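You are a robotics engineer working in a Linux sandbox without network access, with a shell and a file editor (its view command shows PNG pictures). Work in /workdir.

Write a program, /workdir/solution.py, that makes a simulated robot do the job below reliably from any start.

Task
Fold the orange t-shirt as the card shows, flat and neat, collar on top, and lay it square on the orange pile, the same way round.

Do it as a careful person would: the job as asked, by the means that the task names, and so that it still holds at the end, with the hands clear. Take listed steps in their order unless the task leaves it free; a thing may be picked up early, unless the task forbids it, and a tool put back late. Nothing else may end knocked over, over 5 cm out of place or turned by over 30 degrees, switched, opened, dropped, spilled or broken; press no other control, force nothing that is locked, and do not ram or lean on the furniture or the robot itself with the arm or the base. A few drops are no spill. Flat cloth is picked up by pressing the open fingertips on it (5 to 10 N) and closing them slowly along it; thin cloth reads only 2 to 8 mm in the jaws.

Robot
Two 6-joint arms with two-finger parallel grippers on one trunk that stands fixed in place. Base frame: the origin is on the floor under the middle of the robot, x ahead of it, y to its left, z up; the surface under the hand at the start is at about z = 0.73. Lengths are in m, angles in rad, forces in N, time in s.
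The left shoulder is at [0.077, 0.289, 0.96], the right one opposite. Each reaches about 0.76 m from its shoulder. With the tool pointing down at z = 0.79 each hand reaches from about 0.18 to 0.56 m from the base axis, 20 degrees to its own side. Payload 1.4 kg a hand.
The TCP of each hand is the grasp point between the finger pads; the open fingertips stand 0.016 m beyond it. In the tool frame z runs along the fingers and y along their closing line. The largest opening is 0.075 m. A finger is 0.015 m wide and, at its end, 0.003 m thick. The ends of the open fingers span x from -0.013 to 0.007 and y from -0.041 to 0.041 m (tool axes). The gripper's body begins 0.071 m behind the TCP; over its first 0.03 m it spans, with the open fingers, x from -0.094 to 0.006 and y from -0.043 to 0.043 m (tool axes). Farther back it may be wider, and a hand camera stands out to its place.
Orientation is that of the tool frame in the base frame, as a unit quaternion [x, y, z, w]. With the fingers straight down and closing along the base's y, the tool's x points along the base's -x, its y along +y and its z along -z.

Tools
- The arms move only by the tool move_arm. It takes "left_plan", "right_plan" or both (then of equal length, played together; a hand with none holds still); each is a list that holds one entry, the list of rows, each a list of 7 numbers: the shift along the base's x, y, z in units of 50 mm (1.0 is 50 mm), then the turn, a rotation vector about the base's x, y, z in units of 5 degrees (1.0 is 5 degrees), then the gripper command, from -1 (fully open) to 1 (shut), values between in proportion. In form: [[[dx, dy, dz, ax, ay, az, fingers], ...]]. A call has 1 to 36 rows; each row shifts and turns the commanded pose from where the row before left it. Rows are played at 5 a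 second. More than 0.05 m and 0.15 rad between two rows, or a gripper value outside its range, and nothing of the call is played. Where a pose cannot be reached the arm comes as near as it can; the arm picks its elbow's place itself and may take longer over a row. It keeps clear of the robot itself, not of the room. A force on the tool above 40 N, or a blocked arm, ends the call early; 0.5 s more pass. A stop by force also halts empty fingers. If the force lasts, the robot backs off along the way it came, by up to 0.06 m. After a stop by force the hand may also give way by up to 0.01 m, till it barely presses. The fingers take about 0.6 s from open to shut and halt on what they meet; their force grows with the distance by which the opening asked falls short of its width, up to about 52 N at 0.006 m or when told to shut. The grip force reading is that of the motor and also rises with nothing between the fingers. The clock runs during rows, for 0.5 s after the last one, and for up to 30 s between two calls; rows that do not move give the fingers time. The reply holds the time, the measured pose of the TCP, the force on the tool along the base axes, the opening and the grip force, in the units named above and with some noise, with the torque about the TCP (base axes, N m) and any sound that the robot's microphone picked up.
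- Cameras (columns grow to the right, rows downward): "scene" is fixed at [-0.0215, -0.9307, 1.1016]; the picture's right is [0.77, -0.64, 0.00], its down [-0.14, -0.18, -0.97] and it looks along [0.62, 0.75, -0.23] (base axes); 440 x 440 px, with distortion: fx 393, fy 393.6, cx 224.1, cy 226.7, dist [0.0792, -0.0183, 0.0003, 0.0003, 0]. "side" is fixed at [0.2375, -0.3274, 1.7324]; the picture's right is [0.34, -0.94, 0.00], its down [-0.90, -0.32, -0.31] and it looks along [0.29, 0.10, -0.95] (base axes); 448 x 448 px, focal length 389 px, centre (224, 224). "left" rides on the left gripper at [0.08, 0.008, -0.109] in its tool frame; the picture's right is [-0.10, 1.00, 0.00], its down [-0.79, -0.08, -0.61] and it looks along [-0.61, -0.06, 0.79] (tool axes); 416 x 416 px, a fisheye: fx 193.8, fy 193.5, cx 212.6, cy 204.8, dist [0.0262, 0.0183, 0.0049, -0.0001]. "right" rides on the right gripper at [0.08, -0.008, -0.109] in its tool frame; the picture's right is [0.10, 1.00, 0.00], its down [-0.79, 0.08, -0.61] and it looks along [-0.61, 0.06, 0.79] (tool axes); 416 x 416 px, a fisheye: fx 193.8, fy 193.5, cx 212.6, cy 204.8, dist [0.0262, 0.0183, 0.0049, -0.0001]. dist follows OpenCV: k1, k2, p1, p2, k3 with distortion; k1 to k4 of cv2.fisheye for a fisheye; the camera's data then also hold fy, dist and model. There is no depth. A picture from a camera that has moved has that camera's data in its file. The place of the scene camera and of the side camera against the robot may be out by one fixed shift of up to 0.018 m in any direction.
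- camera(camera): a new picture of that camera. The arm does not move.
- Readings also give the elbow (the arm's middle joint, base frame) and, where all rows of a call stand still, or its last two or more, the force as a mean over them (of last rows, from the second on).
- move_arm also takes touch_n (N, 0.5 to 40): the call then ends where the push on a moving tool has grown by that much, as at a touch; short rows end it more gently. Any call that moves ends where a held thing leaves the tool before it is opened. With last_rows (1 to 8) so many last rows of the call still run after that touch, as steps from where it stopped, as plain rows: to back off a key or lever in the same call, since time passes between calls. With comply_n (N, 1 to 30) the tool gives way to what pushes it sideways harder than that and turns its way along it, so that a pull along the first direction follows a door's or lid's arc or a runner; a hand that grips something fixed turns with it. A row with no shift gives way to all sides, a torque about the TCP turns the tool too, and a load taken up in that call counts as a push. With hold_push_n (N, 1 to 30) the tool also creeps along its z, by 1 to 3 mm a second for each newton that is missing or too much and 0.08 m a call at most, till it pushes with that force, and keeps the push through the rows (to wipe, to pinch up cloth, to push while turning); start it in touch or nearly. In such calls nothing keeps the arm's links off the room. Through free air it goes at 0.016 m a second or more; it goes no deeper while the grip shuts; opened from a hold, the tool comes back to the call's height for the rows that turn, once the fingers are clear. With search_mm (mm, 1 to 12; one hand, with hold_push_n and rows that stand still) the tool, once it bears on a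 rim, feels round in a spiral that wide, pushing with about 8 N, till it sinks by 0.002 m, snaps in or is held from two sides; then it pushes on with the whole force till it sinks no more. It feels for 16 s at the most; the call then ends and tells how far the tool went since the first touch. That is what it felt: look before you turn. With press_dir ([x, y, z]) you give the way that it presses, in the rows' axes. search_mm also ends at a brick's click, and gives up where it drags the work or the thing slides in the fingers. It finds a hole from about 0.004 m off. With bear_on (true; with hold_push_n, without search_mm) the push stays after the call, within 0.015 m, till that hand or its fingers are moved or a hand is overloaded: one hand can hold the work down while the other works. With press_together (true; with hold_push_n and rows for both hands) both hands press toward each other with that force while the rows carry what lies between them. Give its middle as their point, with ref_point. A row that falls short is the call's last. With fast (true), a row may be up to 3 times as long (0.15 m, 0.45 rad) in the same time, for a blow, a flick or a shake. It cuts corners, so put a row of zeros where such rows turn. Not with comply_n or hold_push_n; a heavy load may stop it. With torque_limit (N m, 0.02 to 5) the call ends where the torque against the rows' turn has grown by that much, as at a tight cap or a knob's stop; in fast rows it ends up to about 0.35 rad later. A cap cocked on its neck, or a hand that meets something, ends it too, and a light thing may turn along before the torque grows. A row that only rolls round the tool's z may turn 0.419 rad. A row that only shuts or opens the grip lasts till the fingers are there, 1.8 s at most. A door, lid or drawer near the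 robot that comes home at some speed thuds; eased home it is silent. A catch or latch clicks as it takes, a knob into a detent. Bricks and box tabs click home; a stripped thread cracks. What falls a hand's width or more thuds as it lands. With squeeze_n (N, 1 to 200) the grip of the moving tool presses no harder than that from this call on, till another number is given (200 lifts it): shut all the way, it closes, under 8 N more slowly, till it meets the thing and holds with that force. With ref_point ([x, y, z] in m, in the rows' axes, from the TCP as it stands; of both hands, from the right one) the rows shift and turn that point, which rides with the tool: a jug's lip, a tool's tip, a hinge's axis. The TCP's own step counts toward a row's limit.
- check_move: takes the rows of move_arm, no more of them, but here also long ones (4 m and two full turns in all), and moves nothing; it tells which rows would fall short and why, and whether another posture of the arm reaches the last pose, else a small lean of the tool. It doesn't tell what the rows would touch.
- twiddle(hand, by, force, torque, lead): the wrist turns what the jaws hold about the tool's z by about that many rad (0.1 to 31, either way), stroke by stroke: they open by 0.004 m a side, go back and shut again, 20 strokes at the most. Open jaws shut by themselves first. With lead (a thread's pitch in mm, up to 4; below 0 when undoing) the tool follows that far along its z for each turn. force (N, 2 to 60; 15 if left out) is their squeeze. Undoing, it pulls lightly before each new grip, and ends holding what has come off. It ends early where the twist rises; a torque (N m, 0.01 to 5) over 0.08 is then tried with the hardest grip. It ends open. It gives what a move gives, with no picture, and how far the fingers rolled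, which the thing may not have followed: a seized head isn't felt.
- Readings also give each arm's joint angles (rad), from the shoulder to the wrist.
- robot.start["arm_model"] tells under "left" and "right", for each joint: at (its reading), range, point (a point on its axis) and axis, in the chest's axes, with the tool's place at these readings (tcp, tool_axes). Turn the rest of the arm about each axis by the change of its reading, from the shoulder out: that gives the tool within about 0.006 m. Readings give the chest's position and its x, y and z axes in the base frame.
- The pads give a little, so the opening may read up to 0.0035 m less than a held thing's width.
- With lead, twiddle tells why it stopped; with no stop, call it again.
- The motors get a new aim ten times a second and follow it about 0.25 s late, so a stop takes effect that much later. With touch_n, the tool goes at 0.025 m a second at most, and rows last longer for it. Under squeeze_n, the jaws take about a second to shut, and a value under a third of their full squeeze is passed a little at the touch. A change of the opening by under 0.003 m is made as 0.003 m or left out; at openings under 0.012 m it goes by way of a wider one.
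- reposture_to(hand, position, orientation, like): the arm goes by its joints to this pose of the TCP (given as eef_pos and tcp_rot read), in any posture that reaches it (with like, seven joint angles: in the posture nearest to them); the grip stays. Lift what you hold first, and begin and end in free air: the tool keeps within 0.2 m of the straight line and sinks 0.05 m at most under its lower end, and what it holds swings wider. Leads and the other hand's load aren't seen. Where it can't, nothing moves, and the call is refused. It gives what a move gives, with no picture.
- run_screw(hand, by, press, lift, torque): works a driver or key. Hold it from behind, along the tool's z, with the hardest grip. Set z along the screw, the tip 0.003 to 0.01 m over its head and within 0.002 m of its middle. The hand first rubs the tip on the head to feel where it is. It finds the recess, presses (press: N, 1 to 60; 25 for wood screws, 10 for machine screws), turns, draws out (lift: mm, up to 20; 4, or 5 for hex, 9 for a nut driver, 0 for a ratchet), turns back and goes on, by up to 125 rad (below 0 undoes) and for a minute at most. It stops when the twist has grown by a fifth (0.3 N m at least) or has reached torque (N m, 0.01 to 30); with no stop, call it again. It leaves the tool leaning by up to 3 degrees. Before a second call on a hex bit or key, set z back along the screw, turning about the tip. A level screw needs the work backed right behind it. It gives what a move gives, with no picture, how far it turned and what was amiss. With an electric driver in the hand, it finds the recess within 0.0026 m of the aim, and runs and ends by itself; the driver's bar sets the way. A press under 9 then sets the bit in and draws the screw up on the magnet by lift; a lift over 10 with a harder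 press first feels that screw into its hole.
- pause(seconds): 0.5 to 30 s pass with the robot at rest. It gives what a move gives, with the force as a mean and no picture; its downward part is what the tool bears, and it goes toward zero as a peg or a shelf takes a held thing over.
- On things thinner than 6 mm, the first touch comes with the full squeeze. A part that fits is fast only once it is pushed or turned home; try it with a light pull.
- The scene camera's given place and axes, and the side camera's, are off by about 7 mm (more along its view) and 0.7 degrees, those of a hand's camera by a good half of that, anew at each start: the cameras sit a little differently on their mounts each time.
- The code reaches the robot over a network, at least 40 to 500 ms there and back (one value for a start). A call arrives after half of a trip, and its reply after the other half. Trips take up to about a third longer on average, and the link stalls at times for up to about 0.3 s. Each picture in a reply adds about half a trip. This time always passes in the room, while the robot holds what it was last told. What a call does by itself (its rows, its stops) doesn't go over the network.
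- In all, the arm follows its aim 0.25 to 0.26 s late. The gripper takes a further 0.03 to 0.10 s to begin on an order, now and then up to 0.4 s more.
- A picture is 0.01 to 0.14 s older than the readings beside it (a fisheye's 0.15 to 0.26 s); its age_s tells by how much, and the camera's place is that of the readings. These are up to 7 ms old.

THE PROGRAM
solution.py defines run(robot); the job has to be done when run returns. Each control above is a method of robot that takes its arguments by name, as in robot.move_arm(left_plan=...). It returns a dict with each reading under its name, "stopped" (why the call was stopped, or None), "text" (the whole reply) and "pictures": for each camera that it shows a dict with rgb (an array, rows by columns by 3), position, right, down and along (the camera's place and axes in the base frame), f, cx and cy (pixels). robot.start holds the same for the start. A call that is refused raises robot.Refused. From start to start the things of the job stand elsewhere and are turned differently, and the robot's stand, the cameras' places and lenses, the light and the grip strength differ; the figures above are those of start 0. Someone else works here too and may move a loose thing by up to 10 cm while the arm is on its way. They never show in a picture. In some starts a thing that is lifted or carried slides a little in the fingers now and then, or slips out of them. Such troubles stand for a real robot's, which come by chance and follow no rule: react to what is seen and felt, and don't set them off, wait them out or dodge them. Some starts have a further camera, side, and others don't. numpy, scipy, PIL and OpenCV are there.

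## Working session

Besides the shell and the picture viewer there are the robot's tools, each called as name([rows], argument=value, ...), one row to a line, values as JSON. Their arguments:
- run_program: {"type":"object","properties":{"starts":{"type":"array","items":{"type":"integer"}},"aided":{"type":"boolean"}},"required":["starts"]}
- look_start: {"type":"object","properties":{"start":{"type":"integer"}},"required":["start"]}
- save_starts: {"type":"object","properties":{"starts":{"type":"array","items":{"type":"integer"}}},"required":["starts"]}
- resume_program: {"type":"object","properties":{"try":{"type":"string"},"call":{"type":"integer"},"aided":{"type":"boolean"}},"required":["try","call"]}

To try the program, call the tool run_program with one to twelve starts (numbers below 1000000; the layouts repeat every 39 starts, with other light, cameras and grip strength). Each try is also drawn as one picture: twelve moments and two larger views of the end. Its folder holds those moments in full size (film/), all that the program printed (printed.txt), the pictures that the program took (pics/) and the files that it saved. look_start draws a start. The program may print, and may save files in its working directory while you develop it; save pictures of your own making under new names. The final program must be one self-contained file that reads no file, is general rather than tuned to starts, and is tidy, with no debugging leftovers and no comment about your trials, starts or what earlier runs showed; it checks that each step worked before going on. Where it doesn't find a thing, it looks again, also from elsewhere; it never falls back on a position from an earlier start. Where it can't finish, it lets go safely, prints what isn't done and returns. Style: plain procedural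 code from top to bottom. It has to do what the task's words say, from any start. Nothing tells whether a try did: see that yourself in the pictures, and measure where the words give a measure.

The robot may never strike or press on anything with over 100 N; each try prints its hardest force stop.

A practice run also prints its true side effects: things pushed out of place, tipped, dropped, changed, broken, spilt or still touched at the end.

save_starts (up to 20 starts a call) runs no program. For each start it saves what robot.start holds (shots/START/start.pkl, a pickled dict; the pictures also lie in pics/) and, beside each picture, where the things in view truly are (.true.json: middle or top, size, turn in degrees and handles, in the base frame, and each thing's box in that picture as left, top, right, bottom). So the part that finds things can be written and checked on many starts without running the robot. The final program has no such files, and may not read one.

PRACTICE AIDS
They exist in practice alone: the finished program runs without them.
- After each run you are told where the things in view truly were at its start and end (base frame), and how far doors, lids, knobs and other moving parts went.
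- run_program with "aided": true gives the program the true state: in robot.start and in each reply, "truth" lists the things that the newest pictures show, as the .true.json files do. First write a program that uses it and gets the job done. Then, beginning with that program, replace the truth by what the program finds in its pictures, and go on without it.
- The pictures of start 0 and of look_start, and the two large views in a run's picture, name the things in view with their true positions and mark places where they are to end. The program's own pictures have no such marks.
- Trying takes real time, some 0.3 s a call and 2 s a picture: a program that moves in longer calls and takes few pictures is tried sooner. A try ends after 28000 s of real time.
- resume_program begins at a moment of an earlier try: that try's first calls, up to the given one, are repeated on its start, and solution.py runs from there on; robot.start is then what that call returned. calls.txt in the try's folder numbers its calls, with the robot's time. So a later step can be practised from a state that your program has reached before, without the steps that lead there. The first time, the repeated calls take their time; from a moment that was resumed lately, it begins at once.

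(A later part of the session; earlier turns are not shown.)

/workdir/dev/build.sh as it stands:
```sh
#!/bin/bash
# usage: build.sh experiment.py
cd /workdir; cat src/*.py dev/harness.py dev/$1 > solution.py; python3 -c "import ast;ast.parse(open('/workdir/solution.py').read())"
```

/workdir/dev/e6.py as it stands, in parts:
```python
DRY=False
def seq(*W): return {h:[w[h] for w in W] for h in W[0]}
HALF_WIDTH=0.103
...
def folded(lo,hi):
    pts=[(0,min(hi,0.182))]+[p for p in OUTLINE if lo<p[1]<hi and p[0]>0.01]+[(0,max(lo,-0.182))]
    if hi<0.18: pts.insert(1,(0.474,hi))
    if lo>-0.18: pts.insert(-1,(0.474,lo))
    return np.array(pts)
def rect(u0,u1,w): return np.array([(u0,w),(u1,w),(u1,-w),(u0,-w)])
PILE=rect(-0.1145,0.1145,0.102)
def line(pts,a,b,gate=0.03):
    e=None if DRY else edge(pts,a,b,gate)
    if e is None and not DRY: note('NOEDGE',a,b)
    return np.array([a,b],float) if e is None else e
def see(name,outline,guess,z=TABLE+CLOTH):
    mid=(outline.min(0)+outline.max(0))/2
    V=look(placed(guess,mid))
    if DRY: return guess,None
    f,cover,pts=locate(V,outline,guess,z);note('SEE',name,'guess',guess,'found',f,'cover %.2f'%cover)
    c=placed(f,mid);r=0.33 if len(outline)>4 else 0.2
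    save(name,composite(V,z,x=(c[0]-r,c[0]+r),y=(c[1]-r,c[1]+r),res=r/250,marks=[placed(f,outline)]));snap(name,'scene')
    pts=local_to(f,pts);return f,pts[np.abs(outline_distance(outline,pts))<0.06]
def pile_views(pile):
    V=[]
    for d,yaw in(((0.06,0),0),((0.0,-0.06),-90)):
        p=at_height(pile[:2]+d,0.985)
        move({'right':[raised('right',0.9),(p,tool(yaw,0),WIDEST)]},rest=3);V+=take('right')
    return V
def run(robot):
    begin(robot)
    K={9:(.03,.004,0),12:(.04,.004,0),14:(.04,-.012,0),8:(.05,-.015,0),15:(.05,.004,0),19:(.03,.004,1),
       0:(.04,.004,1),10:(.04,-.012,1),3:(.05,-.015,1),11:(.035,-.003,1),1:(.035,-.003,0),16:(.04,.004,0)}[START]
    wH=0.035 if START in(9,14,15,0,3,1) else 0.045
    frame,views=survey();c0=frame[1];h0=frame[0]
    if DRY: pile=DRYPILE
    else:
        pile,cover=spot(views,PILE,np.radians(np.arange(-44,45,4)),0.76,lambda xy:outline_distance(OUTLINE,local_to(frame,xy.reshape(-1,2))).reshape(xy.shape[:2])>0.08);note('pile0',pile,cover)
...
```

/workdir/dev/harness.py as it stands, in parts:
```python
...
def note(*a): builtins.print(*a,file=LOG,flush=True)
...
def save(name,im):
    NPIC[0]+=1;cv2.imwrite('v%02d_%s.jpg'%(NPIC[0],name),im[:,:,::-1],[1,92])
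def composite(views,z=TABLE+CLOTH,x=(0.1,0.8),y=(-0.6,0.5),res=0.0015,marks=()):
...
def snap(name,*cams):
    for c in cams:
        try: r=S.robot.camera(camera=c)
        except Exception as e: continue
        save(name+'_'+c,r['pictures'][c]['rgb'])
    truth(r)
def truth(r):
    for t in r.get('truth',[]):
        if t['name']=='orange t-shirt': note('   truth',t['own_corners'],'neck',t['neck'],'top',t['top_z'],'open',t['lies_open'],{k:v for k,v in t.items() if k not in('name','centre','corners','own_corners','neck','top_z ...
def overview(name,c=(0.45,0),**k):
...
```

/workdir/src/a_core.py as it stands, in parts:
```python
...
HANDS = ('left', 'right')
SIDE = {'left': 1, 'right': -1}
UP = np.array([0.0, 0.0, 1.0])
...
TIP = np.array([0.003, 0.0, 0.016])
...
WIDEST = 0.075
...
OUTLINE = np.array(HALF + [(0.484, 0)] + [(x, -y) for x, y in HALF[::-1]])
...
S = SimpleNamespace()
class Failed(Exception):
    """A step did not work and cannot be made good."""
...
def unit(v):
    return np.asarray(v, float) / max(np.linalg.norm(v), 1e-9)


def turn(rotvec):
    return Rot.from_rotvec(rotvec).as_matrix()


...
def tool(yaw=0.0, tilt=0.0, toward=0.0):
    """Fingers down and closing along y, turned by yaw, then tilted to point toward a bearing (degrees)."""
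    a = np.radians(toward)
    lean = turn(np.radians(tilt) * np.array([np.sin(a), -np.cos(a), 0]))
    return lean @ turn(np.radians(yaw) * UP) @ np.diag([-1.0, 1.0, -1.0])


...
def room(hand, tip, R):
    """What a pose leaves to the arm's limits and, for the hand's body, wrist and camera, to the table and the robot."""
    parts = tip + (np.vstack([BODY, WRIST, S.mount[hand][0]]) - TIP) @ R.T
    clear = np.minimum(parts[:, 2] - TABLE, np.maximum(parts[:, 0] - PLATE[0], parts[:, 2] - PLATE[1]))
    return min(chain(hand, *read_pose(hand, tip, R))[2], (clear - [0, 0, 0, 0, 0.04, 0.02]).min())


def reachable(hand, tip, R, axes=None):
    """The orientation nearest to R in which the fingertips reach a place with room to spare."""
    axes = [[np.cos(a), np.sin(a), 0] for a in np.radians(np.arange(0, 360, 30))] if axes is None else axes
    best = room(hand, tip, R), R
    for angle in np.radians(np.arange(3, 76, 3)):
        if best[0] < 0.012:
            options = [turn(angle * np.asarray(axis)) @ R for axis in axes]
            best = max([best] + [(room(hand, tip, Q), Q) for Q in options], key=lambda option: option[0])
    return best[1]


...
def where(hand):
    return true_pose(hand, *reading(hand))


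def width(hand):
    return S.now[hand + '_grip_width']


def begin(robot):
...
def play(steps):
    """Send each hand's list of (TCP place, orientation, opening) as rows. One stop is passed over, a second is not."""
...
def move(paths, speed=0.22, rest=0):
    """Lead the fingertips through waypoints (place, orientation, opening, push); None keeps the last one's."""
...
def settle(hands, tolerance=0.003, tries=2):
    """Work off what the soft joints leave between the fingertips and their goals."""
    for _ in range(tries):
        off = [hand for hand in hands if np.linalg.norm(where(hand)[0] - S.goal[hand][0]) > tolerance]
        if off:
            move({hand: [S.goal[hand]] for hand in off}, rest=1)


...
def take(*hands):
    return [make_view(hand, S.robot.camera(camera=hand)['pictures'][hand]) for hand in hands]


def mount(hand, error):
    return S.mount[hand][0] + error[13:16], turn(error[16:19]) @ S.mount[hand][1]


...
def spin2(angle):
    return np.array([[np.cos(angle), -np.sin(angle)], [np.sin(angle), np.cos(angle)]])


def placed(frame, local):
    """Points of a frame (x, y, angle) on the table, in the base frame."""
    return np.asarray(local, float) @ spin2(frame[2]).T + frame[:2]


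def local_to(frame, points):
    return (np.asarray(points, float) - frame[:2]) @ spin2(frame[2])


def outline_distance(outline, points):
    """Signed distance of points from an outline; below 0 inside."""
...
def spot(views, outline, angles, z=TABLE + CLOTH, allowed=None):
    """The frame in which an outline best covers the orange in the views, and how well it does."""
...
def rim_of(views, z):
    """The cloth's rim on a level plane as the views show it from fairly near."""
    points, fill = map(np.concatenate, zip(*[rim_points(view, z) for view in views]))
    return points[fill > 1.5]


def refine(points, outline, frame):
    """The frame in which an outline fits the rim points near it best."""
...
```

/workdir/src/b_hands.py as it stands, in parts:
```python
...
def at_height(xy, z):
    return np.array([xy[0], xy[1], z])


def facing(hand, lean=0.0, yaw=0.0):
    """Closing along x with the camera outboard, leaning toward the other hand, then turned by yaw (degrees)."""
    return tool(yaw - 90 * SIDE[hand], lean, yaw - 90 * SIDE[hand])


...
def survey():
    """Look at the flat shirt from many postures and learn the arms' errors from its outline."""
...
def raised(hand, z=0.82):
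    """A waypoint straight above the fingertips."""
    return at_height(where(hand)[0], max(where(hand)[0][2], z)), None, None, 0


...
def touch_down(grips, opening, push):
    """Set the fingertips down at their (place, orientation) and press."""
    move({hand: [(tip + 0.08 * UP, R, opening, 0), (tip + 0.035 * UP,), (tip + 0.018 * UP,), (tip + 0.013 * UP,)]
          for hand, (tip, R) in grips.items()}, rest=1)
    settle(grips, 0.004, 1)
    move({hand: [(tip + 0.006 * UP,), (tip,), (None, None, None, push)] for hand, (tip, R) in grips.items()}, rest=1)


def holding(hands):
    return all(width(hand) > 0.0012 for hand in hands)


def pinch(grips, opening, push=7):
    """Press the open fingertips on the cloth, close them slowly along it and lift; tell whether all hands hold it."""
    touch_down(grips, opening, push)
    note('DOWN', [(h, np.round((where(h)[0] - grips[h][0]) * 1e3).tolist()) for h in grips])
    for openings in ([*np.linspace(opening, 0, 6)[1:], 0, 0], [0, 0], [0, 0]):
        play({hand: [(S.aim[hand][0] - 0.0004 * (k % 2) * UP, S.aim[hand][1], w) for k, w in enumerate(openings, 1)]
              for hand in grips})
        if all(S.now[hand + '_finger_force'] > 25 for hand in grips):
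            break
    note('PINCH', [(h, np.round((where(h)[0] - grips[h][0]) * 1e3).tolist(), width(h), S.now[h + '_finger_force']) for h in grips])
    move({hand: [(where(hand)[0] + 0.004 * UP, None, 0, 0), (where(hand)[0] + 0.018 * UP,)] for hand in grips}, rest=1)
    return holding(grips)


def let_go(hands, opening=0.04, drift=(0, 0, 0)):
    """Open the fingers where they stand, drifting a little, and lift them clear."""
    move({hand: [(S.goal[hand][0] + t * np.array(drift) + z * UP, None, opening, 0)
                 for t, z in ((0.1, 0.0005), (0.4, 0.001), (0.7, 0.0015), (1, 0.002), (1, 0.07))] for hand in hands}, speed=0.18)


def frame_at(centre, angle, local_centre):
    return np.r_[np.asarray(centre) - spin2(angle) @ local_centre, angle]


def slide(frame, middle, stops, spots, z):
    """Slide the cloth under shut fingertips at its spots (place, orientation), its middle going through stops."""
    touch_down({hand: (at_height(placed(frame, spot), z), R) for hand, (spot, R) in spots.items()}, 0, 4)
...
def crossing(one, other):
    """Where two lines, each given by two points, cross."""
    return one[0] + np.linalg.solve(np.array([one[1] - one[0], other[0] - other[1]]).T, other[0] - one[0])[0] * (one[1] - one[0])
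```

```bash
cd /workdir
python3 - <<'E'
import re
s=open('src/b_hands.py').read()
a=s.index('def pinch(');b=s.index('def frame_at')
s=s[:a]+'''def pinch(grips, opening, push=7):
    """Press the open fingertips on the cloth, close them slowly along it and lift; tell whether all hands hold it."""
    touch_down(grips, opening, push)
    note('DOWN', [(h, np.round((where(h)[0] - grips[h][0]) * 1e3).tolist()) for h in grips])
    play({hand: [(S.aim[hand][0] - 0.0004 * (k % 2) * UP, S.aim[hand][1], w)
                 for k, w in enumerate([*np.linspace(opening, 0, 6)[1:], 0, 0, 0], 1)] for hand in grips})
    note('PINCH', [(h, np.round((where(h)[0] - grips[h][0]) * 1e3).tolist(), width(h), S.now[h + '_finger_force']) for h in grips])
    start = {hand: where(hand)[0] for hand in grips}
    move({hand: [(tip, None, 0, 2), (tip + 0.002 * UP, None, 0, 0), (tip + 0.006 * UP,), (tip + 0.018 * UP,)]
          for hand, tip in start.items()}, rest=1)
    note('HELD', [(h, width(h), S.now[h + '_finger_force']) for h in grips])
    return holding(grips)


def let_go(hands, onward, opening=0.04, sweep=0.0):
    """Open with the trailing finger at rest, let it sweep the pinched edge onward, and lift the fingers clear."""
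    paths = {}
    for hand in hands:
        tip, R = S.goal[hand][:2]
        aside = R[:, 1] * np.sign(R[:, 1] @ onward) * opening / 2
        end = tip + aside + sweep * np.asarray(onward)
        paths[hand] = [(tip + t * aside, R, t * opening, 0) for t in (0.35, 0.7, 1)] + [(end,), (end + 0.01 * UP,), (end + 0.06 * UP,)]
    move(paths, speed=0.09 if sweep > 0.02 else 0.15)


'''+s[b:]
open('src/b_hands.py','w').write(s)
s=open('src/a_core.py').read()
s=s.replace("if best[0] < 0.012:","if best[0] < 0.018:")
open('src/a_core.py','w').write(s)
s=open('dev/harness.py').read()
s=s.replace("note('   truth',t['own_corners'],'neck',t['neck'],'top',t['top_z'],'open',t['lies_open'],{k:v for k,v in t.items() if k not in('name','centre','corners','own_corners','neck','top_z','lies_open','box')})","note('   truth',{k:v for k,v in t.items() if k not in('name','box')})")
open('dev/harness.py','w').write(s)
E
python3 - <<'E'
s=open('/workdir/dev/e6.py').read()
head=s[:s.index('def run(robot)')]
body='''def edge_views(pile):
    V=[]
    for d,yaw in(((-0.105,0),0),((0,0.1),-70),((0.115,0),0),((0,-0.1),40)):
        R=tool(yaw,0);cam=at_height(placed(pile,d),1.03)
        for _ in range(2):
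            tip=cam-R@(S.mount['right'][0]-TIP);R=reachable('right',tip,tool(yaw,0))
        move({'right':[raised('right',0.88),(tip,R,WIDEST)]},rest=3);V+=take('right')
    return V
def grab(name,grips,opening,inward,push=7):
    for k in range(3):
        G={h:(p+0.005*k*np.asarray(inward),R) for h,(p,R) in grips.items()}
        if pinch(G,opening+0.004*k,push): return k
        note('MISSED',name,k)
        move({h:[(G[h][0]+0.006*UP,),(None,None,opening),(G[h][0]+0.04*UP,)] for h in G},speed=0.1)
    raise Failed(name)
def run(robot):
    begin(robot)
    order=[9,12,14,8,15,19,0,10,3,11,1,16];i=order.index(START)
    sB,wS,hB,wC=[(0.013,0.03,0.004,0.03),(0.005,0.03,0.002,0.028),(0.0,0.036,-0.002,0.034)][i%3]
    peak,swH=[(0.205,0.0),(0.22,0.0),(0.205,0.03),(0.22,0.03)][i%4]
    side=[0.045,0.033,0.045,0.033,0.02,0.045,0.033,0.02,0.045,0.055,0.02,0.033][i]
    us=[0.095,0.108][(i//2)%2];swF=[0.0,0.012][(i//3)%2]
    note('VAR',sB,wS,hB,wC,'peak',peak,swH,'side',side,'us',us,'swF',swF)
    frame,views=survey();c0=frame[1];h0=frame[0]
    if DRY: pile=DRYPILE
    else:
        pile,cover=spot(views,PILE,np.radians(np.arange(-44,45,4)),0.76,lambda xy:outline_distance(OUTLINE,local_to(frame,xy.reshape(-1,2))).reshape(xy.shape[:2])>0.08);note('pile0',pile,cover)
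    q=-np.pi/2;yc=min(c0+0.095,0.18)
    g=slide(frame,(0.25,0),[(0.47,c0+0.085,q*0.3),(0.475,c0+0.09,q*0.7),(0.475,yc,q-0.07)],{'left':((0.11,0.14),tool(0)),'right':((0.39,-0.15),tool(90))},0.733)
    f,pts=see('turned',OUTLINE,g)
    vA=-0.112
    uh=crossing(line(pts,(0,-0.16),(0,0.0),0.02),np.array([(0,vA),(1,vA)]))[0];us_=crossing(line(pts,(0.486,-0.078),(0.451,-0.169),0.02),np.array([(0,vA),(1,vA)]))[0]
    grab('A',{h:(at_height(placed(f,[u,vA]),0.733),facing(h)) for h,u in(('left',uh+0.012),('right',us_-0.014))},0.04,(0,0,0))
    yy=np.linalg.norm((where('left')[0]-where('right')[0])[:2])/2+0.003;xp=placed(f,[0.25,vA])[0]
    def wp(x,z,tilt,*r): return {h:((x,yc+0.013+s*yy,z),tool(-s*90,tilt),*r) for h,s in SIDE.items()}
    move(seq(wp(xp,0.79,0,0,0),wp(xp+0.02,0.95,10),wp(0.33,1.09,28),wp(0.29,1.14,33),wp(0.27,1.15,35),wp(0.262,1.15,35)),speed=0.18,rest=8)
    move(seq(wp(0.27,1.125,32),wp(0.34,1.075,25),wp(0.50,0.93,15),wp(0.61,0.81,27),wp(0.65,0.757,33),wp(0.655,0.75,34)),speed=0.2)
    move({h:[(S.goal[h][0]+z*UP,None,0.03,0) for z in(0.0005,0.001,0.0015,0.002,0.07)] for h in HANDS},speed=0.18)
    f,pts=see('flipped',folded(-1,0.105),frame_at((0.67-0.105,yc),q,(0.25,0)))
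    A=line(pts,(0.04,0.105),(0.42,0.105));B=line(pts,(0.02,-0.182),(0.26,-0.182),0.04);Hm=line(pts,(0,-0.16),(0,0.08));Nk=line(pts,(0.485,-0.03),(0.485,0.03),0.025)
    if DRY: tip=np.array([0.383,-0.285])
    else:
        near=pts[np.linalg.norm(pts-[0.37,-0.27],axis=1)<0.07];sc=near@[0.236,-0.972];tip=near[sc>sc.max()-0.003].mean(0)
    corner=crossing(B,Hm);note('foldA',A.ravel(),'sideB',B.ravel(),'hem',Hm.ravel(),'tip',tip,'neck',Nk.ravel())
    W={'left':wC,'right':wS};wB=max(wC,wS)
    P={'left':corner+[0.013,hB+wB/2],'right':tip+[-0.005,sB+wB/2]}
    out=at_height(spin2(f[2])@[0,1],0)
    k=grab('B',{h:(at_height(placed(f,P[h]),0.733),facing(h,0,np.degrees(f[2]-q))) for h in HANDS},wB,out)
    P={h:local_to(f,where(h)[0][:2]) for h in HANDS};wB+=0.004*k
    flat={'left':P['left'],'right':P['right']+np.array([Nk[:,0].mean()-0.101,-0.279])-tip}
    Lb={h:crossing(A,np.array([(P[h][0],0),(P[h][0],1)]))[1]-2*HALF_WIDTH for h in HANDS}
    R0={h:S.goal[h][1] for h in HANDS};tilt={'left':25,'right':35};top={'left':0.747,'right':0.753}
    def pt(h,a,b,z0,t):
        r=Lb[h]-flat[h][1]-wB/2
        return at_height(placed(f,[flat[h][0],Lb[h]+a*r+b[0]]),z0+b[1]*r),turn(np.radians(-t*tilt[h])*np.cross(UP,out))@R0[h]
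    move({h:[(at_height(placed(f,flat[h]),0.752),None,0,0),pt(h,-0.6,(-0.004,0.42),0.742,0),pt(h,0,(0.004,0.92),0.74,0.2),pt(h,0.55,(-0.002,0.5),0.75,0.6),pt(h,1,(-0.014,0),top[h]+0.006,1),pt(h,1,(-0.012,0),top[h],1)] for h in HANDS},speed=0.14,rest=1)
    snap('Bdown','scene')
    let_go(HANDS,out,0.05,0.05);O=folded(-HALF_WIDTH,HALF_WIDTH)
    f,pts=see('sides',O,f,0.737)
    note('edges',line(pts,(0.04,0.103),(0.44,0.103)).ravel(),line(pts,(0.04,-0.103),(0.44,-0.103)).ravel())
    cF=np.clip(c0-0.01,-0.02,0.06)
    g=slide(f,(0.25,0),[(0.49,(yc+cF)/2+0.01,q/2),(0.485,cF,0.05)],{'left':((0.09,-0.055),tool(-70)),'right':((0.42,-0.065),tool(0))},0.737)
    f,pts=see('strip',O,g,0.737)
    El,Er,Hm,Nk=line(pts,(0.02,0.103),(0.44,0.103)),line(pts,(0.02,-0.103),(0.44,-0.103)),line(pts,(0,-0.08),(0,0.08)),line(pts,(0.485,-0.03),(0.485,0.03),0.02)
    note('strip',El.ravel(),Er.ravel(),Hm.ravel(),Nk.ravel())
    yaw=np.degrees(f[2]);C={'left':crossing(El,Hm),'right':crossing(Er,Hm)};neck=Nk[:,0].mean();wH=0.036
    out=at_height(spin2(f[2])@[1,0],0)
    k=grab('H',{h:(at_height(placed(f,C[h]+[0.004+wH/2,-s*0.018]),0.736),facing(h,33,yaw)) for h,s in SIDE.items()},wH,out,6)
    G={h:local_to(f,where(h)[0][:2]) for h in HANDS}
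    half=np.linalg.norm(G['left']-G['right'])/2+0.002;v0=(G['left'][1]+G['right'][1])/2;v1=(El[1,1]+Er[1,1])/2
    fold=neck-0.222;off=(C['left'][1]+C['right'][1])/2-v0
    def wp(a,b,k,z,tilt,*r):
        o={}
        for h,s in SIDE.items():
            free=fold-0.007-G[h][0]-wH/2
            o[h]=(at_height(placed(f,[fold+a*free+b,v0+(a+1)/2*(v1-off-v0)+s*half]),z+k*(free+peak-0.212)),turn(np.radians(-tilt)*np.array([0,1,0]))@facing(h,33,yaw),*r)
        return o
    move(seq(wp(-0.93,-0.015,0.12,0.745,0,0,0),wp(-0.5,-0.005,0.55,0.74,0),wp(-0.05,0,1,0.733,3),wp(0.1,0,1,0.733,6),wp(0.55,0,0.55,0.745,22),wp(1,-0.014,0,0.772,45)),speed=0.17,rest=1)
    let_go(HANDS,out,0.03,swH)
    O=rect(0,0.238,0.105)
    def packet(name,g):
        f,pts=see(name,O,g,0.741)
        E=[line(pts,O[i]*.85+O[(i+1)%4]*.15,O[i]*.15+O[(i+1)%4]*.85) for i in range(4)];note(name,np.round(E,3).tolist());return f,E
    note('neck before',placed(f,[neck,v1]),'fold',placed(f,[fold,v1]))
    f,E=packet('packet',np.r_[placed(f,[fold,v1]),f[2]])
    yP=max(pile[1]+0.30,-0.06);mid=(0.115,0);a0=f[2];c=placed(f,mid)
    def spots(f,first):
        out={}
        for h,s in SIDE.items():
            d=spin2(np.radians(first))@[0,s*0.092];out[h]=(local_to(f,placed(f,mid)+d),facing(h,25,first-15))
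        return out
    f=slide(f,mid,[(0.44,(c[1]+yP)/2,a0-0.15),(0.385,yP,a0-np.radians(85))],spots(f,42),0.74)
    f=slide(f,mid,[(0.365,yP,np.radians(-170))],spots(f,42),0.74)
    f,E=packet('round',f)
    w,inset=0.05,-0.015;al=np.degrees(f[2])%360-180
    C={'left':crossing(E[2],E[3]),'right':crossing(E[0],E[3])}
    move({'left':[((0.36,0.25,0.95),facing('left',25,al))]})
    V=pile_views(pile)
    if not DRY:
        pile=refine(rim_of(V,0.76),PILE,pile);note('PILE',pile,np.degrees(pile[2])-90)
    def hold(h,a,l=40): return facing('left',l,a) if h=='left' else tool(a-90,16,a+90)
    move({'right':[(at_height(placed(f,C['right']),0.93),hold('right',al))]})
    along=unit(C['right']-C['left'])
    grab('F',{h:(at_height(placed(f,C[h]+[inset+w/2,0]+s*side*along),0.738),hold(h,al)) for h,s in SIDE.items()},w,at_height(spin2(f[2])@[1,0],0),8)
    half=np.linalg.norm((where('left')[0]-where('right')[0])[:2])/2+0.002
    F=np.r_[(where('left')[0]+where('right')[0])[:2]/2,np.radians(al)]
    off=local_to(f,F[:2])[1]-(C['left'][1]+C['right'][1])/2
    def wp(fr,u,z,l=40,v=0): return {h:(at_height(placed(fr,[u,v+s*half]),z),hold(h,np.degrees(fr[2]),l),0,0) for h,s in SIDE.items()}
    ue=-0.089;zt=1.002
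    T=pile.copy()
    while room('left',wp(T,us,zt,60,-off)['left'][0],reachable('left',*wp(T,us,zt,60,-off)['left'][:2]))<0.006: T[1]+=0.003
    note('SHIFT',T[1]-pile[1],'half',half,'off',off)
    M=(F+np.r_[placed(T,[us,0]),T[2]])/2
    move(seq(wp(F,-0.01,0.80),wp(F,-0.04,0.90),wp(F,-0.06,0.99,45),wp(F,-0.06,zt+0.035,50),
             wp(M,-0.01,zt+0.035,55),wp(T,us,zt+0.035,60,-off+0.03),wp(T,us+0.004,zt+0.032,60,-off+0.008),wp(T,us+0.004,zt+0.03,60,-off)),speed=0.13,rest=4);snap('carry','scene','right','left')
    settle(HANDS,0.004,1)
    def lay(t,k,l): return wp(T,us+t*(ue-us),0.798+k*(zt-0.798),l,-off)
    move(seq(lay(0.0,1,60),lay(0.27,0.82,60),lay(0.62,0.5,55),lay(0.88,0.2,50),lay(1,0,45)),speed=0.12,rest=1);snap('laid','scene')
    let_go(HANDS,at_height(spin2(T[2])@[-1,0],0),0.04,swF)
    move({'left':[(where('left')[0]+[0.05,0.1,0.06],facing('left',45)),((0.36,0.2,0.97),facing('left',25))]})
    V=edge_views(pile)
    if not DRY: save('end',composite(V,0.778,x=(pile[0]-.18,pile[0]+.18),y=(pile[1]-.18,pile[1]+.18),res=0.0008,marks=[placed(pile,rect(-0.122,0.122,0.1075))]));snap('end','scene')
'''
open('/workdir/dev/e7.py','w').write(head+body)
E
dev/build.sh e7.py; python3 dev/mock.py 9 12 10 3 11 1 16 2>&1 | cut -c1-200
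```

```text
start 9 [0.174 0.    0.   ]
  call 40 right to [ 0.6744 -0.072   0.74  ] room 0.030 camz 0.756 camx 0.670
  call 41 right to [ 0.3223 -0.1273  0.74  ] room 0.020 camz 0.760 camx 0.212
  call 55 left to [0.458  0.0173 0.738 ] room 0.138 camz 0.753 camx 0.407
  call 56 left to [0.458  0.0173 0.738 ] room 0.141 camz 0.753 camx 0.407
  time 188 calls 66
start 12 [0.174 0.    0.   ]
  call 40 right to [ 0.6744 -0.072   0.74  ] room 0.030 camz 0.756 camx 0.670
  call 41 right to [ 0.3223 -0.1273  0.74  ] room 0.020 camz 0.760 camx 0.212
  call 55 left to [0.4559 0.0291 0.738 ] room 0.145 camz 0.754 camx 0.404
  call 56 left to [0.4559 0.0291 0.738 ] room 0.148 camz 0.754 camx 0.404
  call 57 left to [0.4259 0.0484 0.7121] room 0.155 camz 0.760 camx 0.398
  time 187 calls 66
start 10 [ 0.224 -0.1    0.   ]
  call 40 right to [ 0.6744 -0.082   0.74  ] room 0.032 camz 0.756 camx 0.670
  call 41 right to [ 0.3223 -0.1273  0.74  ] room 0.022 camz 0.760 camx 0.212
  call 55 left to [0.4536 0.0419 0.738 ] room 0.152 camz 0.755 camx 0.402
  call 56 left to [0.4536 0.0419 0.738 ] room 0.155 camz 0.755 camx 0.402
  call 57 left to [0.4238 0.0604 0.7135] room 0.163 camz 0.761 camx 0.395
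  time 193 calls 67
start 3 [0.224 0.1   0.   ]
  call 40 right to [ 0.6744 -0.002   0.74  ] room 0.022 camz 0.751 camx 0.669
  call 41 right to [ 0.3223 -0.0243  0.74  ] room 0.023 camz 0.754 camx 0.211
  call 55 left to [0.458  0.1203 0.738 ] room 0.156 camz 0.759 camx 0.407
  call 56 left to [0.458  0.1203 0.738 ] room 0.156 camz 0.758 camx 0.407
  call 57 left to [0.4289 0.1337 0.7188] room 0.154 camz 0.764 camx 0.398
  time 189 calls 66
start 11 [0.224 0.1   0.   ]
  call 40 right to [ 0.6744 -0.002   0.74  ] room 0.022 camz 0.751 camx 0.669
  call 41 right to [ 0.3223 -0.0853  0.74  ] room 0.026 camz 0.754 camx 0.212
  call 55 left to [0.4597 0.0495 0.738 ] room 0.148 camz 0.755 camx 0.408
  call 56 left to [0.4597 0.0495 0.738 ] room 0.151 camz 0.755 camx 0.408
  call 57 left to [0.4298 0.0673 0.7135] room 0.160 camz 0.761 camx 0.401
  time 189 calls 66
start 1 [ 0.174 -0.05   0.   ]
  call 40 right to [ 0.6744 -0.082   0.74  ] room 0.032 camz 0.756 camx 0.670
  call 41 right to [ 0.3223 -0.1273  0.74  ] room 0.022 camz 0.760 camx 0.212
  call 55 left to [0.4536 0.0419 0.738 ] room 0.151 camz 0.755 camx 0.402
  call 56 left to [0.4536 0.0419 0.738 ] room 0.155 camz 0.755 camx 0.402
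  call 57 left to [0.4238 0.0604 0.7135] room 0.163 camz 0.761 camx 0.395
  call 61 left to [ 0.2037 -0.39    0.8727] room 0.028 camz 0.753 camx 0.176
  time 191 calls 66
start 16 [ 0.224 -0.05   0.   ]
  call 40 right to [ 0.6744 -0.082   0.74  ] room 0.032 camz 0.756 camx 0.670
  call 41 right to [ 0.3223 -0.1273  0.74  ] room 0.022 camz 0.760 camx 0.212
  call 55 left to [0.4559 0.0291 0.738 ] room 0.145 camz 0.754 camx 0.404
  call 56 left to [0.4559 0.0291 0.738 ] room 0.148 camz 0.754 camx 0.404
  call 57 left to [0.4259 0.0484 0.7121] room 0.155 camz 0.760 camx 0.398
  time 191 calls 67
```

run_program(starts=[9,12,14,8,15,19,0,10,3,11,1,16], aided=true)

```text
start 9: the program ran to its end; ended at 255 s after 124 calls; force stops 0; side effects: none; picture: runs/012_start9/film.png
truly, at the start (base frame, m): orange t-shirt middle [0.434, 0.0, 0.732], its own corners (two of the hem, then the upper outer ends) [[0.174, 0.182, 0.732], [0.174, -0.182, 0.733], [0.561, -0.275, 0.733], [0.561, 0.274, 0.733]], the middle of its top edge [0.658, 0.0, 0.732], 100% lying open; folded orange t-shirt middle [0.391, -0.419, 0.761], turned -77.0 degrees; folded orange t-shirt middle [0.391, -0.409, 0.74], turned -80.0 degrees; small brown beer bottle middle [0.38, 0.553, 0.8], turned -10.0 degrees; small green beer bottle middle [0.467, 0.553, 0.8], turned 60.0 degrees
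truly, at the end (base frame, m): orange t-shirt middle [0.363, -0.434, 0.787], its own corners (two of the hem, then the upper outer ends) [[0.471, -0.376, 0.774], [0.48, -0.509, 0.749], [0.399, -0.373, 0.813], [0.387, -0.462, 0.776]], the middle of its top edge [0.442, -0.395, 0.793], 23% lying open; folded orange t-shirt middle [0.391, -0.419, 0.761], turned -77.0 degrees; folded orange t-shirt middle [0.391, -0.409, 0.74], turned -80.0 degrees; folding card middle [0.748, -0.427, 0.863], turned -95.0 degrees; small brown beer bottle middle [0.38, 0.553, 0.8], turned -10.0 degrees; small green beer bottle middle [0.467, 0.553, 0.8], turned 60.0 degrees

start 12: the program ran to its end; ended at 253 s after 116 calls; force stops 0; side effects: none; picture: runs/012_start12/film.png
truly, at the start (base frame, m): orange t-shirt middle [0.434, 0.0, 0.732], its own corners (two of the hem, then the upper outer ends) [[0.174, 0.182, 0.732], [0.174, -0.182, 0.733], [0.561, -0.275, 0.733], [0.561, 0.274, 0.733]], the middle of its top edge [0.658, 0.0, 0.732], 100% lying open; folded orange t-shirt middle [0.317, -0.372, 0.761], turned -89.0 degrees; folded orange t-shirt middle [0.314, -0.369, 0.74], turned -91.0 degrees; small brown beer bottle middle [0.38, 0.553, 0.8], turned -10.0 degrees; small green beer bottle middle [0.467, 0.553, 0.8], turned 60.0 degrees
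truly, at the end (base frame, m): orange t-shirt middle [0.305, -0.381, 0.785], its own corners (two of the hem, then the upper outer ends) [[0.339, -0.264, 0.731], [0.396, -0.471, 0.774], [0.347, -0.367, 0.777], [0.389, -0.341, 0.772]], the middle of its top edge [0.416, -0.404, 0.773], 31% lying open; folded orange t-shirt middle [0.317, -0.372, 0.761], turned -89.0 degrees; folded orange t-shirt middle [0.314, -0.369, 0.74], turned -91.0 degrees; folding card middle [0.721, -0.423, 0.863], turned -93.0 degrees; small brown beer bottle middle [0.38, 0.553, 0.8], turned -10.0 degrees; small green beer bottle middle [0.467, 0.553, 0.8], turned 60.0 degrees

start 14: the program crashed; ended at 150 s after 82 calls; force stops 0; side effects: none; picture: runs/012_start14/film.png
truly, at the start (base frame, m): orange t-shirt middle [0.434, 0.0, 0.732], its own corners (two of the hem, then the upper outer ends) [[0.174, 0.182, 0.732], [0.174, -0.182, 0.733], [0.561, -0.275, 0.733], [0.561, 0.274, 0.733]], the middle of its top edge [0.658, 0.0, 0.732], 100% lying open; folded orange t-shirt middle [0.33, -0.386, 0.761], turned -75.0 degrees; folded orange t-shirt middle [0.329, -0.377, 0.74], turned -77.0 degrees
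truly, at the end (base frame, m): orange t-shirt middle [0.373, -0.023, 0.736], its own corners (two of the hem, then the upper outer ends) [[0.118, 0.004, 0.731], [0.152, 0.085, 0.742], [0.473, -0.123, 0.736], [0.491, -0.016, 0.746]], the middle of its top edge [0.572, -0.101, 0.732], 53% lying open; folded orange t-shirt middle [0.329, -0.377, 0.74], turned -77.0 degrees; folded orange t-shirt middle [0.33, -0.386, 0.761], turned -75.0 degrees
Traceback (most recent call last):
  File "solution.py", line 745, in run
    k=grab('H',{h:(at_height(placed(f,C[h]+[0.004+wH/2,-s*0.018]),0.736),facing(h,33,yaw)) for h,s in SIDE.items()},wH,out,6)
  File "solution.py", line 692, in grab
    raise Failed(name)
<run_path>.Failed: H

start 8: the program crashed; ended at 165 s after 82 calls; force stops 0; side effects: none; picture: runs/012_start8/film.png
truly, at the start (base frame, m): orange t-shirt middle [0.484, 0.05, 0.732], its own corners (two of the hem, then the upper outer ends) [[0.224, 0.232, 0.732], [0.224, -0.132, 0.733], [0.611, -0.224, 0.733], [0.611, 0.324, 0.733]], the middle of its top edge [0.708, 0.05, 0.732], 100% lying open; folded orange t-shirt middle [0.394, -0.347, 0.761], turned -75.0 degrees; folded orange t-shirt middle [0.393, -0.338, 0.74], turned -78.0 degrees
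truly, at the end (base frame, m): orange t-shirt middle [0.435, 0.039, 0.737], its own corners (two of the hem, then the upper outer ends) [[0.193, 0.054, 0.741], [0.202, 0.117, 0.742], [0.55, -0.044, 0.737], [0.529, 0.025, 0.756]], the middle of its top edge [0.64, -0.018, 0.732], 52% lying open; folded orange t-shirt middle [0.393, -0.338, 0.74], turned -78.0 degrees; folded orange t-shirt middle [0.394, -0.347, 0.761], turned -75.0 degrees
Traceback (most recent call last):
  File "solution.py", line 745, in run
    k=grab('H',{h:(at_height(placed(f,C[h]+[0.004+wH/2,-s*0.018]),0.736),facing(h,33,yaw)) for h,s in SIDE.items()},wH,out,6)
  File "solution.py", line 692, in grab
    raise Failed(name)
<run_path>.Failed: H

start 15: the program ran to its end; ended at 259 s after 134 calls; force stops 1, the hardest at 40 N; side effects: none; picture: runs/012_start15/film.png
truly, at the start (base frame, m): orange t-shirt middle [0.434, 0.0, 0.732], its own corners (two of the hem, then the upper outer ends) [[0.174, 0.182, 0.732], [0.174, -0.182, 0.733], [0.561, -0.275, 0.733], [0.561, 0.274, 0.733]], the middle of its top edge [0.658, 0.0, 0.732], 100% lying open; folded orange t-shirt middle [0.317, -0.371, 0.761], turned -85.0 degrees; folded orange t-shirt middle [0.317, -0.365, 0.74], turned -88.0 degrees; small brown beer bottle middle [0.38, 0.553, 0.8], turned -10.0 degrees; small green beer bottle middle [0.467, 0.553, 0.8], turned 60.0 degrees
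truly, at the end (base frame, m): orange t-shirt middle [0.276, -0.385, 0.784], its own corners (two of the hem, then the upper outer ends) [[0.381, -0.303, 0.777], [0.4, -0.457, 0.778], [0.345, -0.349, 0.779], [0.319, -0.431, 0.78]], the middle of its top edge [0.388, -0.357, 0.777], 26% lying open; folded orange t-shirt middle [0.317, -0.371, 0.761], turned -85.0 degrees; folded orange t-shirt middle [0.317, -0.365, 0.74], turned -88.0 degrees; folding card middle [0.746, -0.43, 0.863], turned -96.0 degrees; small brown beer bottle middle [0.38, 0.553, 0.8], turned -10.0 degrees; small green beer bottle middle [0.467, 0.553, 0.8], turned 60.0 degrees

start 19: the program ran to its end; ended at 246 s after 114 calls; force stops 0; side effects: none; picture: runs/012_start19/film.png
truly, at the start (base frame, m): orange t-shirt middle [0.434, 0.0, 0.732], its own corners (two of the hem, then the upper outer ends) [[0.174, 0.182, 0.732], [0.174, -0.182, 0.733], [0.561, -0.275, 0.733], [0.561, 0.274, 0.733]], the middle of its top edge [0.658, 0.0, 0.732], 100% lying open; folded orange t-shirt middle [0.347, -0.402, 0.761], turned -91.0 degrees; folded orange t-shirt middle [0.345, -0.399, 0.74], turned -93.0 degrees
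truly, at the end (base frame, m): orange t-shirt middle [0.344, -0.412, 0.784], its own corners (two of the hem, then the upper outer ends) [[0.407, -0.32, 0.776], [0.382, -0.504, 0.731], [0.387, -0.38, 0.791], [0.424, -0.335, 0.772]], the middle of its top edge [0.439, -0.464, 0.773], 30% lying open; folded orange t-shirt middle [0.347, -0.402, 0.761], turned -91.0 degrees; folded orange t-shirt middle [0.345, -0.399, 0.74], turned -93.0 degrees; folding card middle [0.718, -0.424, 0.863], turned -88.0 degrees; small brown beer bottle middle [0.38, 0.553, 0.8], turned -10.0 degrees; small green beer bottle middle [0.467, 0.553, 0.8], turned 60.0 degrees

start 0: the program ran to its end; ended at 255 s after 113 calls; force stops 0; side effects: none; picture: runs/012_start0/film.png
truly, at the start (base frame, m): orange t-shirt middle [0.484, -0.05, 0.732], its own corners (two of the hem, then the upper outer ends) [[0.224, 0.132, 0.732], [0.224, -0.232, 0.733], [0.611, -0.325, 0.733], [0.611, 0.224, 0.733]], the middle of its top edge [0.708, -0.05, 0.732], 100% lying open; folded orange t-shirt middle [0.345, -0.417, 0.761], turned -88.0 degrees; folded orange t-shirt middle [0.342, -0.413, 0.74], turned -91.0 degrees
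truly, at the end (base frame, m): orange t-shirt middle [0.336, -0.418, 0.787], its own corners (two of the hem, then the upper outer ends) [[0.425, -0.378, 0.776], [0.41, -0.508, 0.776], [0.403, -0.372, 0.801], [0.384, -0.477, 0.779]], the middle of its top edge [0.46, -0.404, 0.773], 25% lying open; folded orange t-shirt middle [0.345, -0.417, 0.761], turned -88.0 degrees; folded orange t-shirt middle [0.342, -0.413, 0.74], turned -91.0 degrees; small brown beer bottle middle [0.43, 0.503, 0.8], turned -10.0 degrees; folding card middle [0.782, -0.447, 0.863], turned -92.0 degrees; small green beer bottle middle [0.517, 0.503, 0.8], turned 60.0 degrees; small brown beer bottle middle [0.43, 0.589, 0.8], turned -50.0 degrees

start 10: the program crashed; ended at 142 s after 83 calls; force stops 0; side effects: none; picture: runs/012_start10/film.png
truly, at the start (base frame, m): orange t-shirt middle [0.484, -0.1, 0.732], its own corners (two of the hem, then the upper outer ends) [[0.224, 0.082, 0.732], [0.224, -0.282, 0.733], [0.611, -0.375, 0.733], [0.611, 0.174, 0.733]], the middle of its top edge [0.708, -0.1, 0.732], 100% lying open; folded orange t-shirt middle [0.381, -0.475, 0.761], turned -82.0 degrees; folded orange t-shirt middle [0.381, -0.466, 0.74], turned -85.0 degrees; small brown beer bottle middle [0.43, 0.453, 0.8], turned -10.0 degrees
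truly, at the end (base frame, m): orange t-shirt middle [0.47, -0.024, 0.737], its own corners (two of the hem, then the upper outer ends) [[0.22, -0.045, 0.741], [0.228, 0.025, 0.739], [0.586, -0.108, 0.735], [0.566, -0.014, 0.749]], the middle of its top edge [0.685, -0.066, 0.732], 49% lying open; folded orange t-shirt middle [0.381, -0.466, 0.74], turned -85.0 degrees; folded orange t-shirt middle [0.381, -0.475, 0.761], turned -82.0 degrees; small brown beer bottle middle [0.43, 0.453, 0.8], turned -10.0 degrees; small green beer bottle middle [0.517, 0.453, 0.8], turned 60.0 degrees
Traceback (most recent call last):
  File "solution.py", line 745, in run
    k=grab('H',{h:(at_height(placed(f,C[h]+[0.004+wH/2,-s*0.018]),0.736),facing(h,33,yaw)) for h,s in SIDE.items()},wH,out,6)
  File "solution.py", line 692, in grab
    raise Failed(name)
<run_path>.Failed: H

start 3: the program crashed; ended at 247 s after 114 calls; force stops 0; side effects: derby tee is still touched; picture: runs/012_start3/film.png
truly, at the start (base frame, m): orange t-shirt middle [0.484, 0.1, 0.732], its own corners (two of the hem, then the upper outer ends) [[0.224, 0.282, 0.732], [0.224, -0.082, 0.733], [0.611, -0.175, 0.733], [0.611, 0.374, 0.733]], the middle of its top edge [0.708, 0.1, 0.732], 100% lying open; folded orange t-shirt middle [0.372, -0.257, 0.761], turned -95.0 degrees; folded orange t-shirt middle [0.369, -0.258, 0.74], turned -98.0 degrees; small brown beer bottle middle [0.43, 0.653, 0.8], turned -10.0 degrees
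truly, at the end (base frame, m): orange t-shirt middle [0.519, 0.044, 0.742], its own corners (two of the hem, then the upper outer ends) [[0.32, 0.009, 0.732], [0.5, -0.051, 0.74], [0.54, -0.045, 0.735], [0.607, 0.074, 0.749]], the middle of its top edge [0.631, -0.074, 0.732], 36% lying open; folded orange t-shirt middle [0.372, -0.257, 0.761], turned -95.0 degrees; folded orange t-shirt middle [0.369, -0.258, 0.74], turned -98.0 degrees; folding card middle [0.757, -0.318, 0.863], turned -89.0 degrees
Traceback (most recent call last):
  File "solution.py", line 781, in run
    grab('F',{h:(at_height(placed(f,C[h]+[inset+w/2,0]+s*side*along),0.738),hold(h,al)) for h,s in SIDE.items()},w,at_height(spin2(f[2])@[1,0],0),8)
    ~~~~^^^^^^^^^^^^^^^^^^^^^^^^^^^^^^^^^^^^^^^^^^^^^^^^^^^^^^^^^^^^^^^^^^^^^^^^^^^^^^^^^^^^^^^^^^^^^^^^^^^^^^^^^^^^^^^^^^^^^^^^^^^^^^^^^^^^^^^^^^^^
  File "solution.py", line 692, in grab
    raise Failed(name)
<run_path>.Failed: F

start 11: the program ran to its end; ended at 249 s after 117 calls; force stops 0; side effects: none; picture: runs/012_start11/film.png
truly, at the start (base frame, m): orange t-shirt middle [0.484, 0.1, 0.732], its own corners (two of the hem, then the upper outer ends) [[0.224, 0.282, 0.732], [0.224, -0.082, 0.733], [0.611, -0.175, 0.733], [0.611, 0.374, 0.733]], the middle of its top edge [0.708, 0.1, 0.732], 100% lying open; folded orange t-shirt middle [0.449, -0.318, 0.761], turned -78.0 degrees; folded orange t-shirt middle [0.448, -0.309, 0.74], turned -81.0 degrees
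truly, at the end (base frame, m): orange t-shirt middle [0.439, -0.339, 0.791], its own corners (two of the hem, then the upper outer ends) [[0.484, -0.318, 0.773], [0.524, -0.407, 0.775], [0.496, -0.279, 0.802], [0.506, -0.378, 0.785]], the middle of its top edge [0.553, -0.32, 0.773], 23% lying open; folded orange t-shirt middle [0.449, -0.318, 0.761], turned -78.0 degrees; folded orange t-shirt middle [0.448, -0.309, 0.74], turned -81.0 degrees; folding card middle [0.765, -0.323, 0.863], turned -89.0 degrees

start 1: the program ran to its end; ended at 218 s after 124 calls; force stops 0; side effects: none; picture: runs/012_start1/film.png
truly, at the start (base frame, m): orange t-shirt middle [0.434, -0.05, 0.732], its own corners (two of the hem, then the upper outer ends) [[0.174, 0.132, 0.732], [0.174, -0.232, 0.733], [0.561, -0.325, 0.733], [0.561, 0.224, 0.733]], the middle of its top edge [0.658, -0.05, 0.732], 100% lying open; folded orange t-shirt middle [0.351, -0.454, 0.761], turned -69.0 degrees; folded orange t-shirt middle [0.349, -0.448, 0.74], turned -71.0 degrees; small brown beer bottle middle [0.38, 0.503, 0.8], turned -10.0 degrees
truly, at the end (base frame, m): orange t-shirt middle [0.316, -0.467, 0.785], its own corners (two of the hem, then the upper outer ends) [[0.431, -0.391, 0.777], [0.472, -0.522, 0.758], [0.33, -0.396, 0.788], [0.348, -0.489, 0.776]], the middle of its top edge [0.39, -0.395, 0.801], 28% lying open; folded orange t-shirt middle [0.351, -0.454, 0.761], turned -69.0 degrees; folded orange t-shirt middle [0.349, -0.448, 0.74], turned -71.0 degrees; folding card middle [0.703, -0.483, 0.863], turned -91.0 degrees; small brown beer bottle middle [0.38, 0.503, 0.8], turned -10.0 degrees; small green beer bottle middle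 [0.467, 0.503, 0.8], turned 60.0 degrees; small brown beer bottle middle [0.38, 0.589, 0.8], turned -50.0 degrees

start 16: the program crashed; ended at 237 s after 108 calls; force stops 0; side effects: none; picture: runs/012_start16/film.png
truly, at the start (base frame, m): orange t-shirt middle [0.484, -0.05, 0.732], its own corners (two of the hem, then the upper outer ends) [[0.224, 0.132, 0.732], [0.224, -0.232, 0.733], [0.611, -0.325, 0.733], [0.611, 0.224, 0.733]], the middle of its top edge [0.708, -0.05, 0.732], 100% lying open; folded orange t-shirt middle [0.37, -0.428, 0.761], turned -91.0 degrees; folded orange t-shirt middle [0.367, -0.426, 0.74], turned -93.0 degrees
truly, at the end (base frame, m): orange t-shirt middle [0.353, -0.435, 0.786], its own corners (two of the hem, then the upper outer ends) [[0.454, -0.391, 0.778], [0.418, -0.505, 0.773], [0.413, -0.398, 0.795], [0.408, -0.468, 0.772]], the middle of its top edge [0.487, -0.45, 0.773], 28% lying open; folded orange t-shirt middle [0.37, -0.428, 0.761], turned -91.0 degrees; folded orange t-shirt middle [0.367, -0.426, 0.74], turned -93.0 degrees
Traceback (most recent call last):
  File "solution.py", line 796, in run
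    let_go(HANDS,at_height(spin2(T[2])@[-1,0],0),0.04,swF)
    ~~~~~~^^^^^^^^^^^^^^^^^^^^^^^^^^^^^^^^^^^^^^^^^^^^^^^^
  File "solution.py", line 567, in let_go
    move(paths, speed=0.09 if sweep > 0.02 else 0.15)
    ~~~~^^^^^^^^^^^^^^^^^^^^^^^^^^^^^^^^^^^^^^^^^^^^^
  File "solution.py", line 243, in move
    play(steps)
    ~~~~^^^^^^^
  File "solution.py", line 195, in play
    raise Failed('an arm was stopped: ' + S.now['stopped'])
<run_path>.Failed: an arm was stopped: stopped in row 3 (left hand): the arm was blocked; the commanded pose is now the measured one
```

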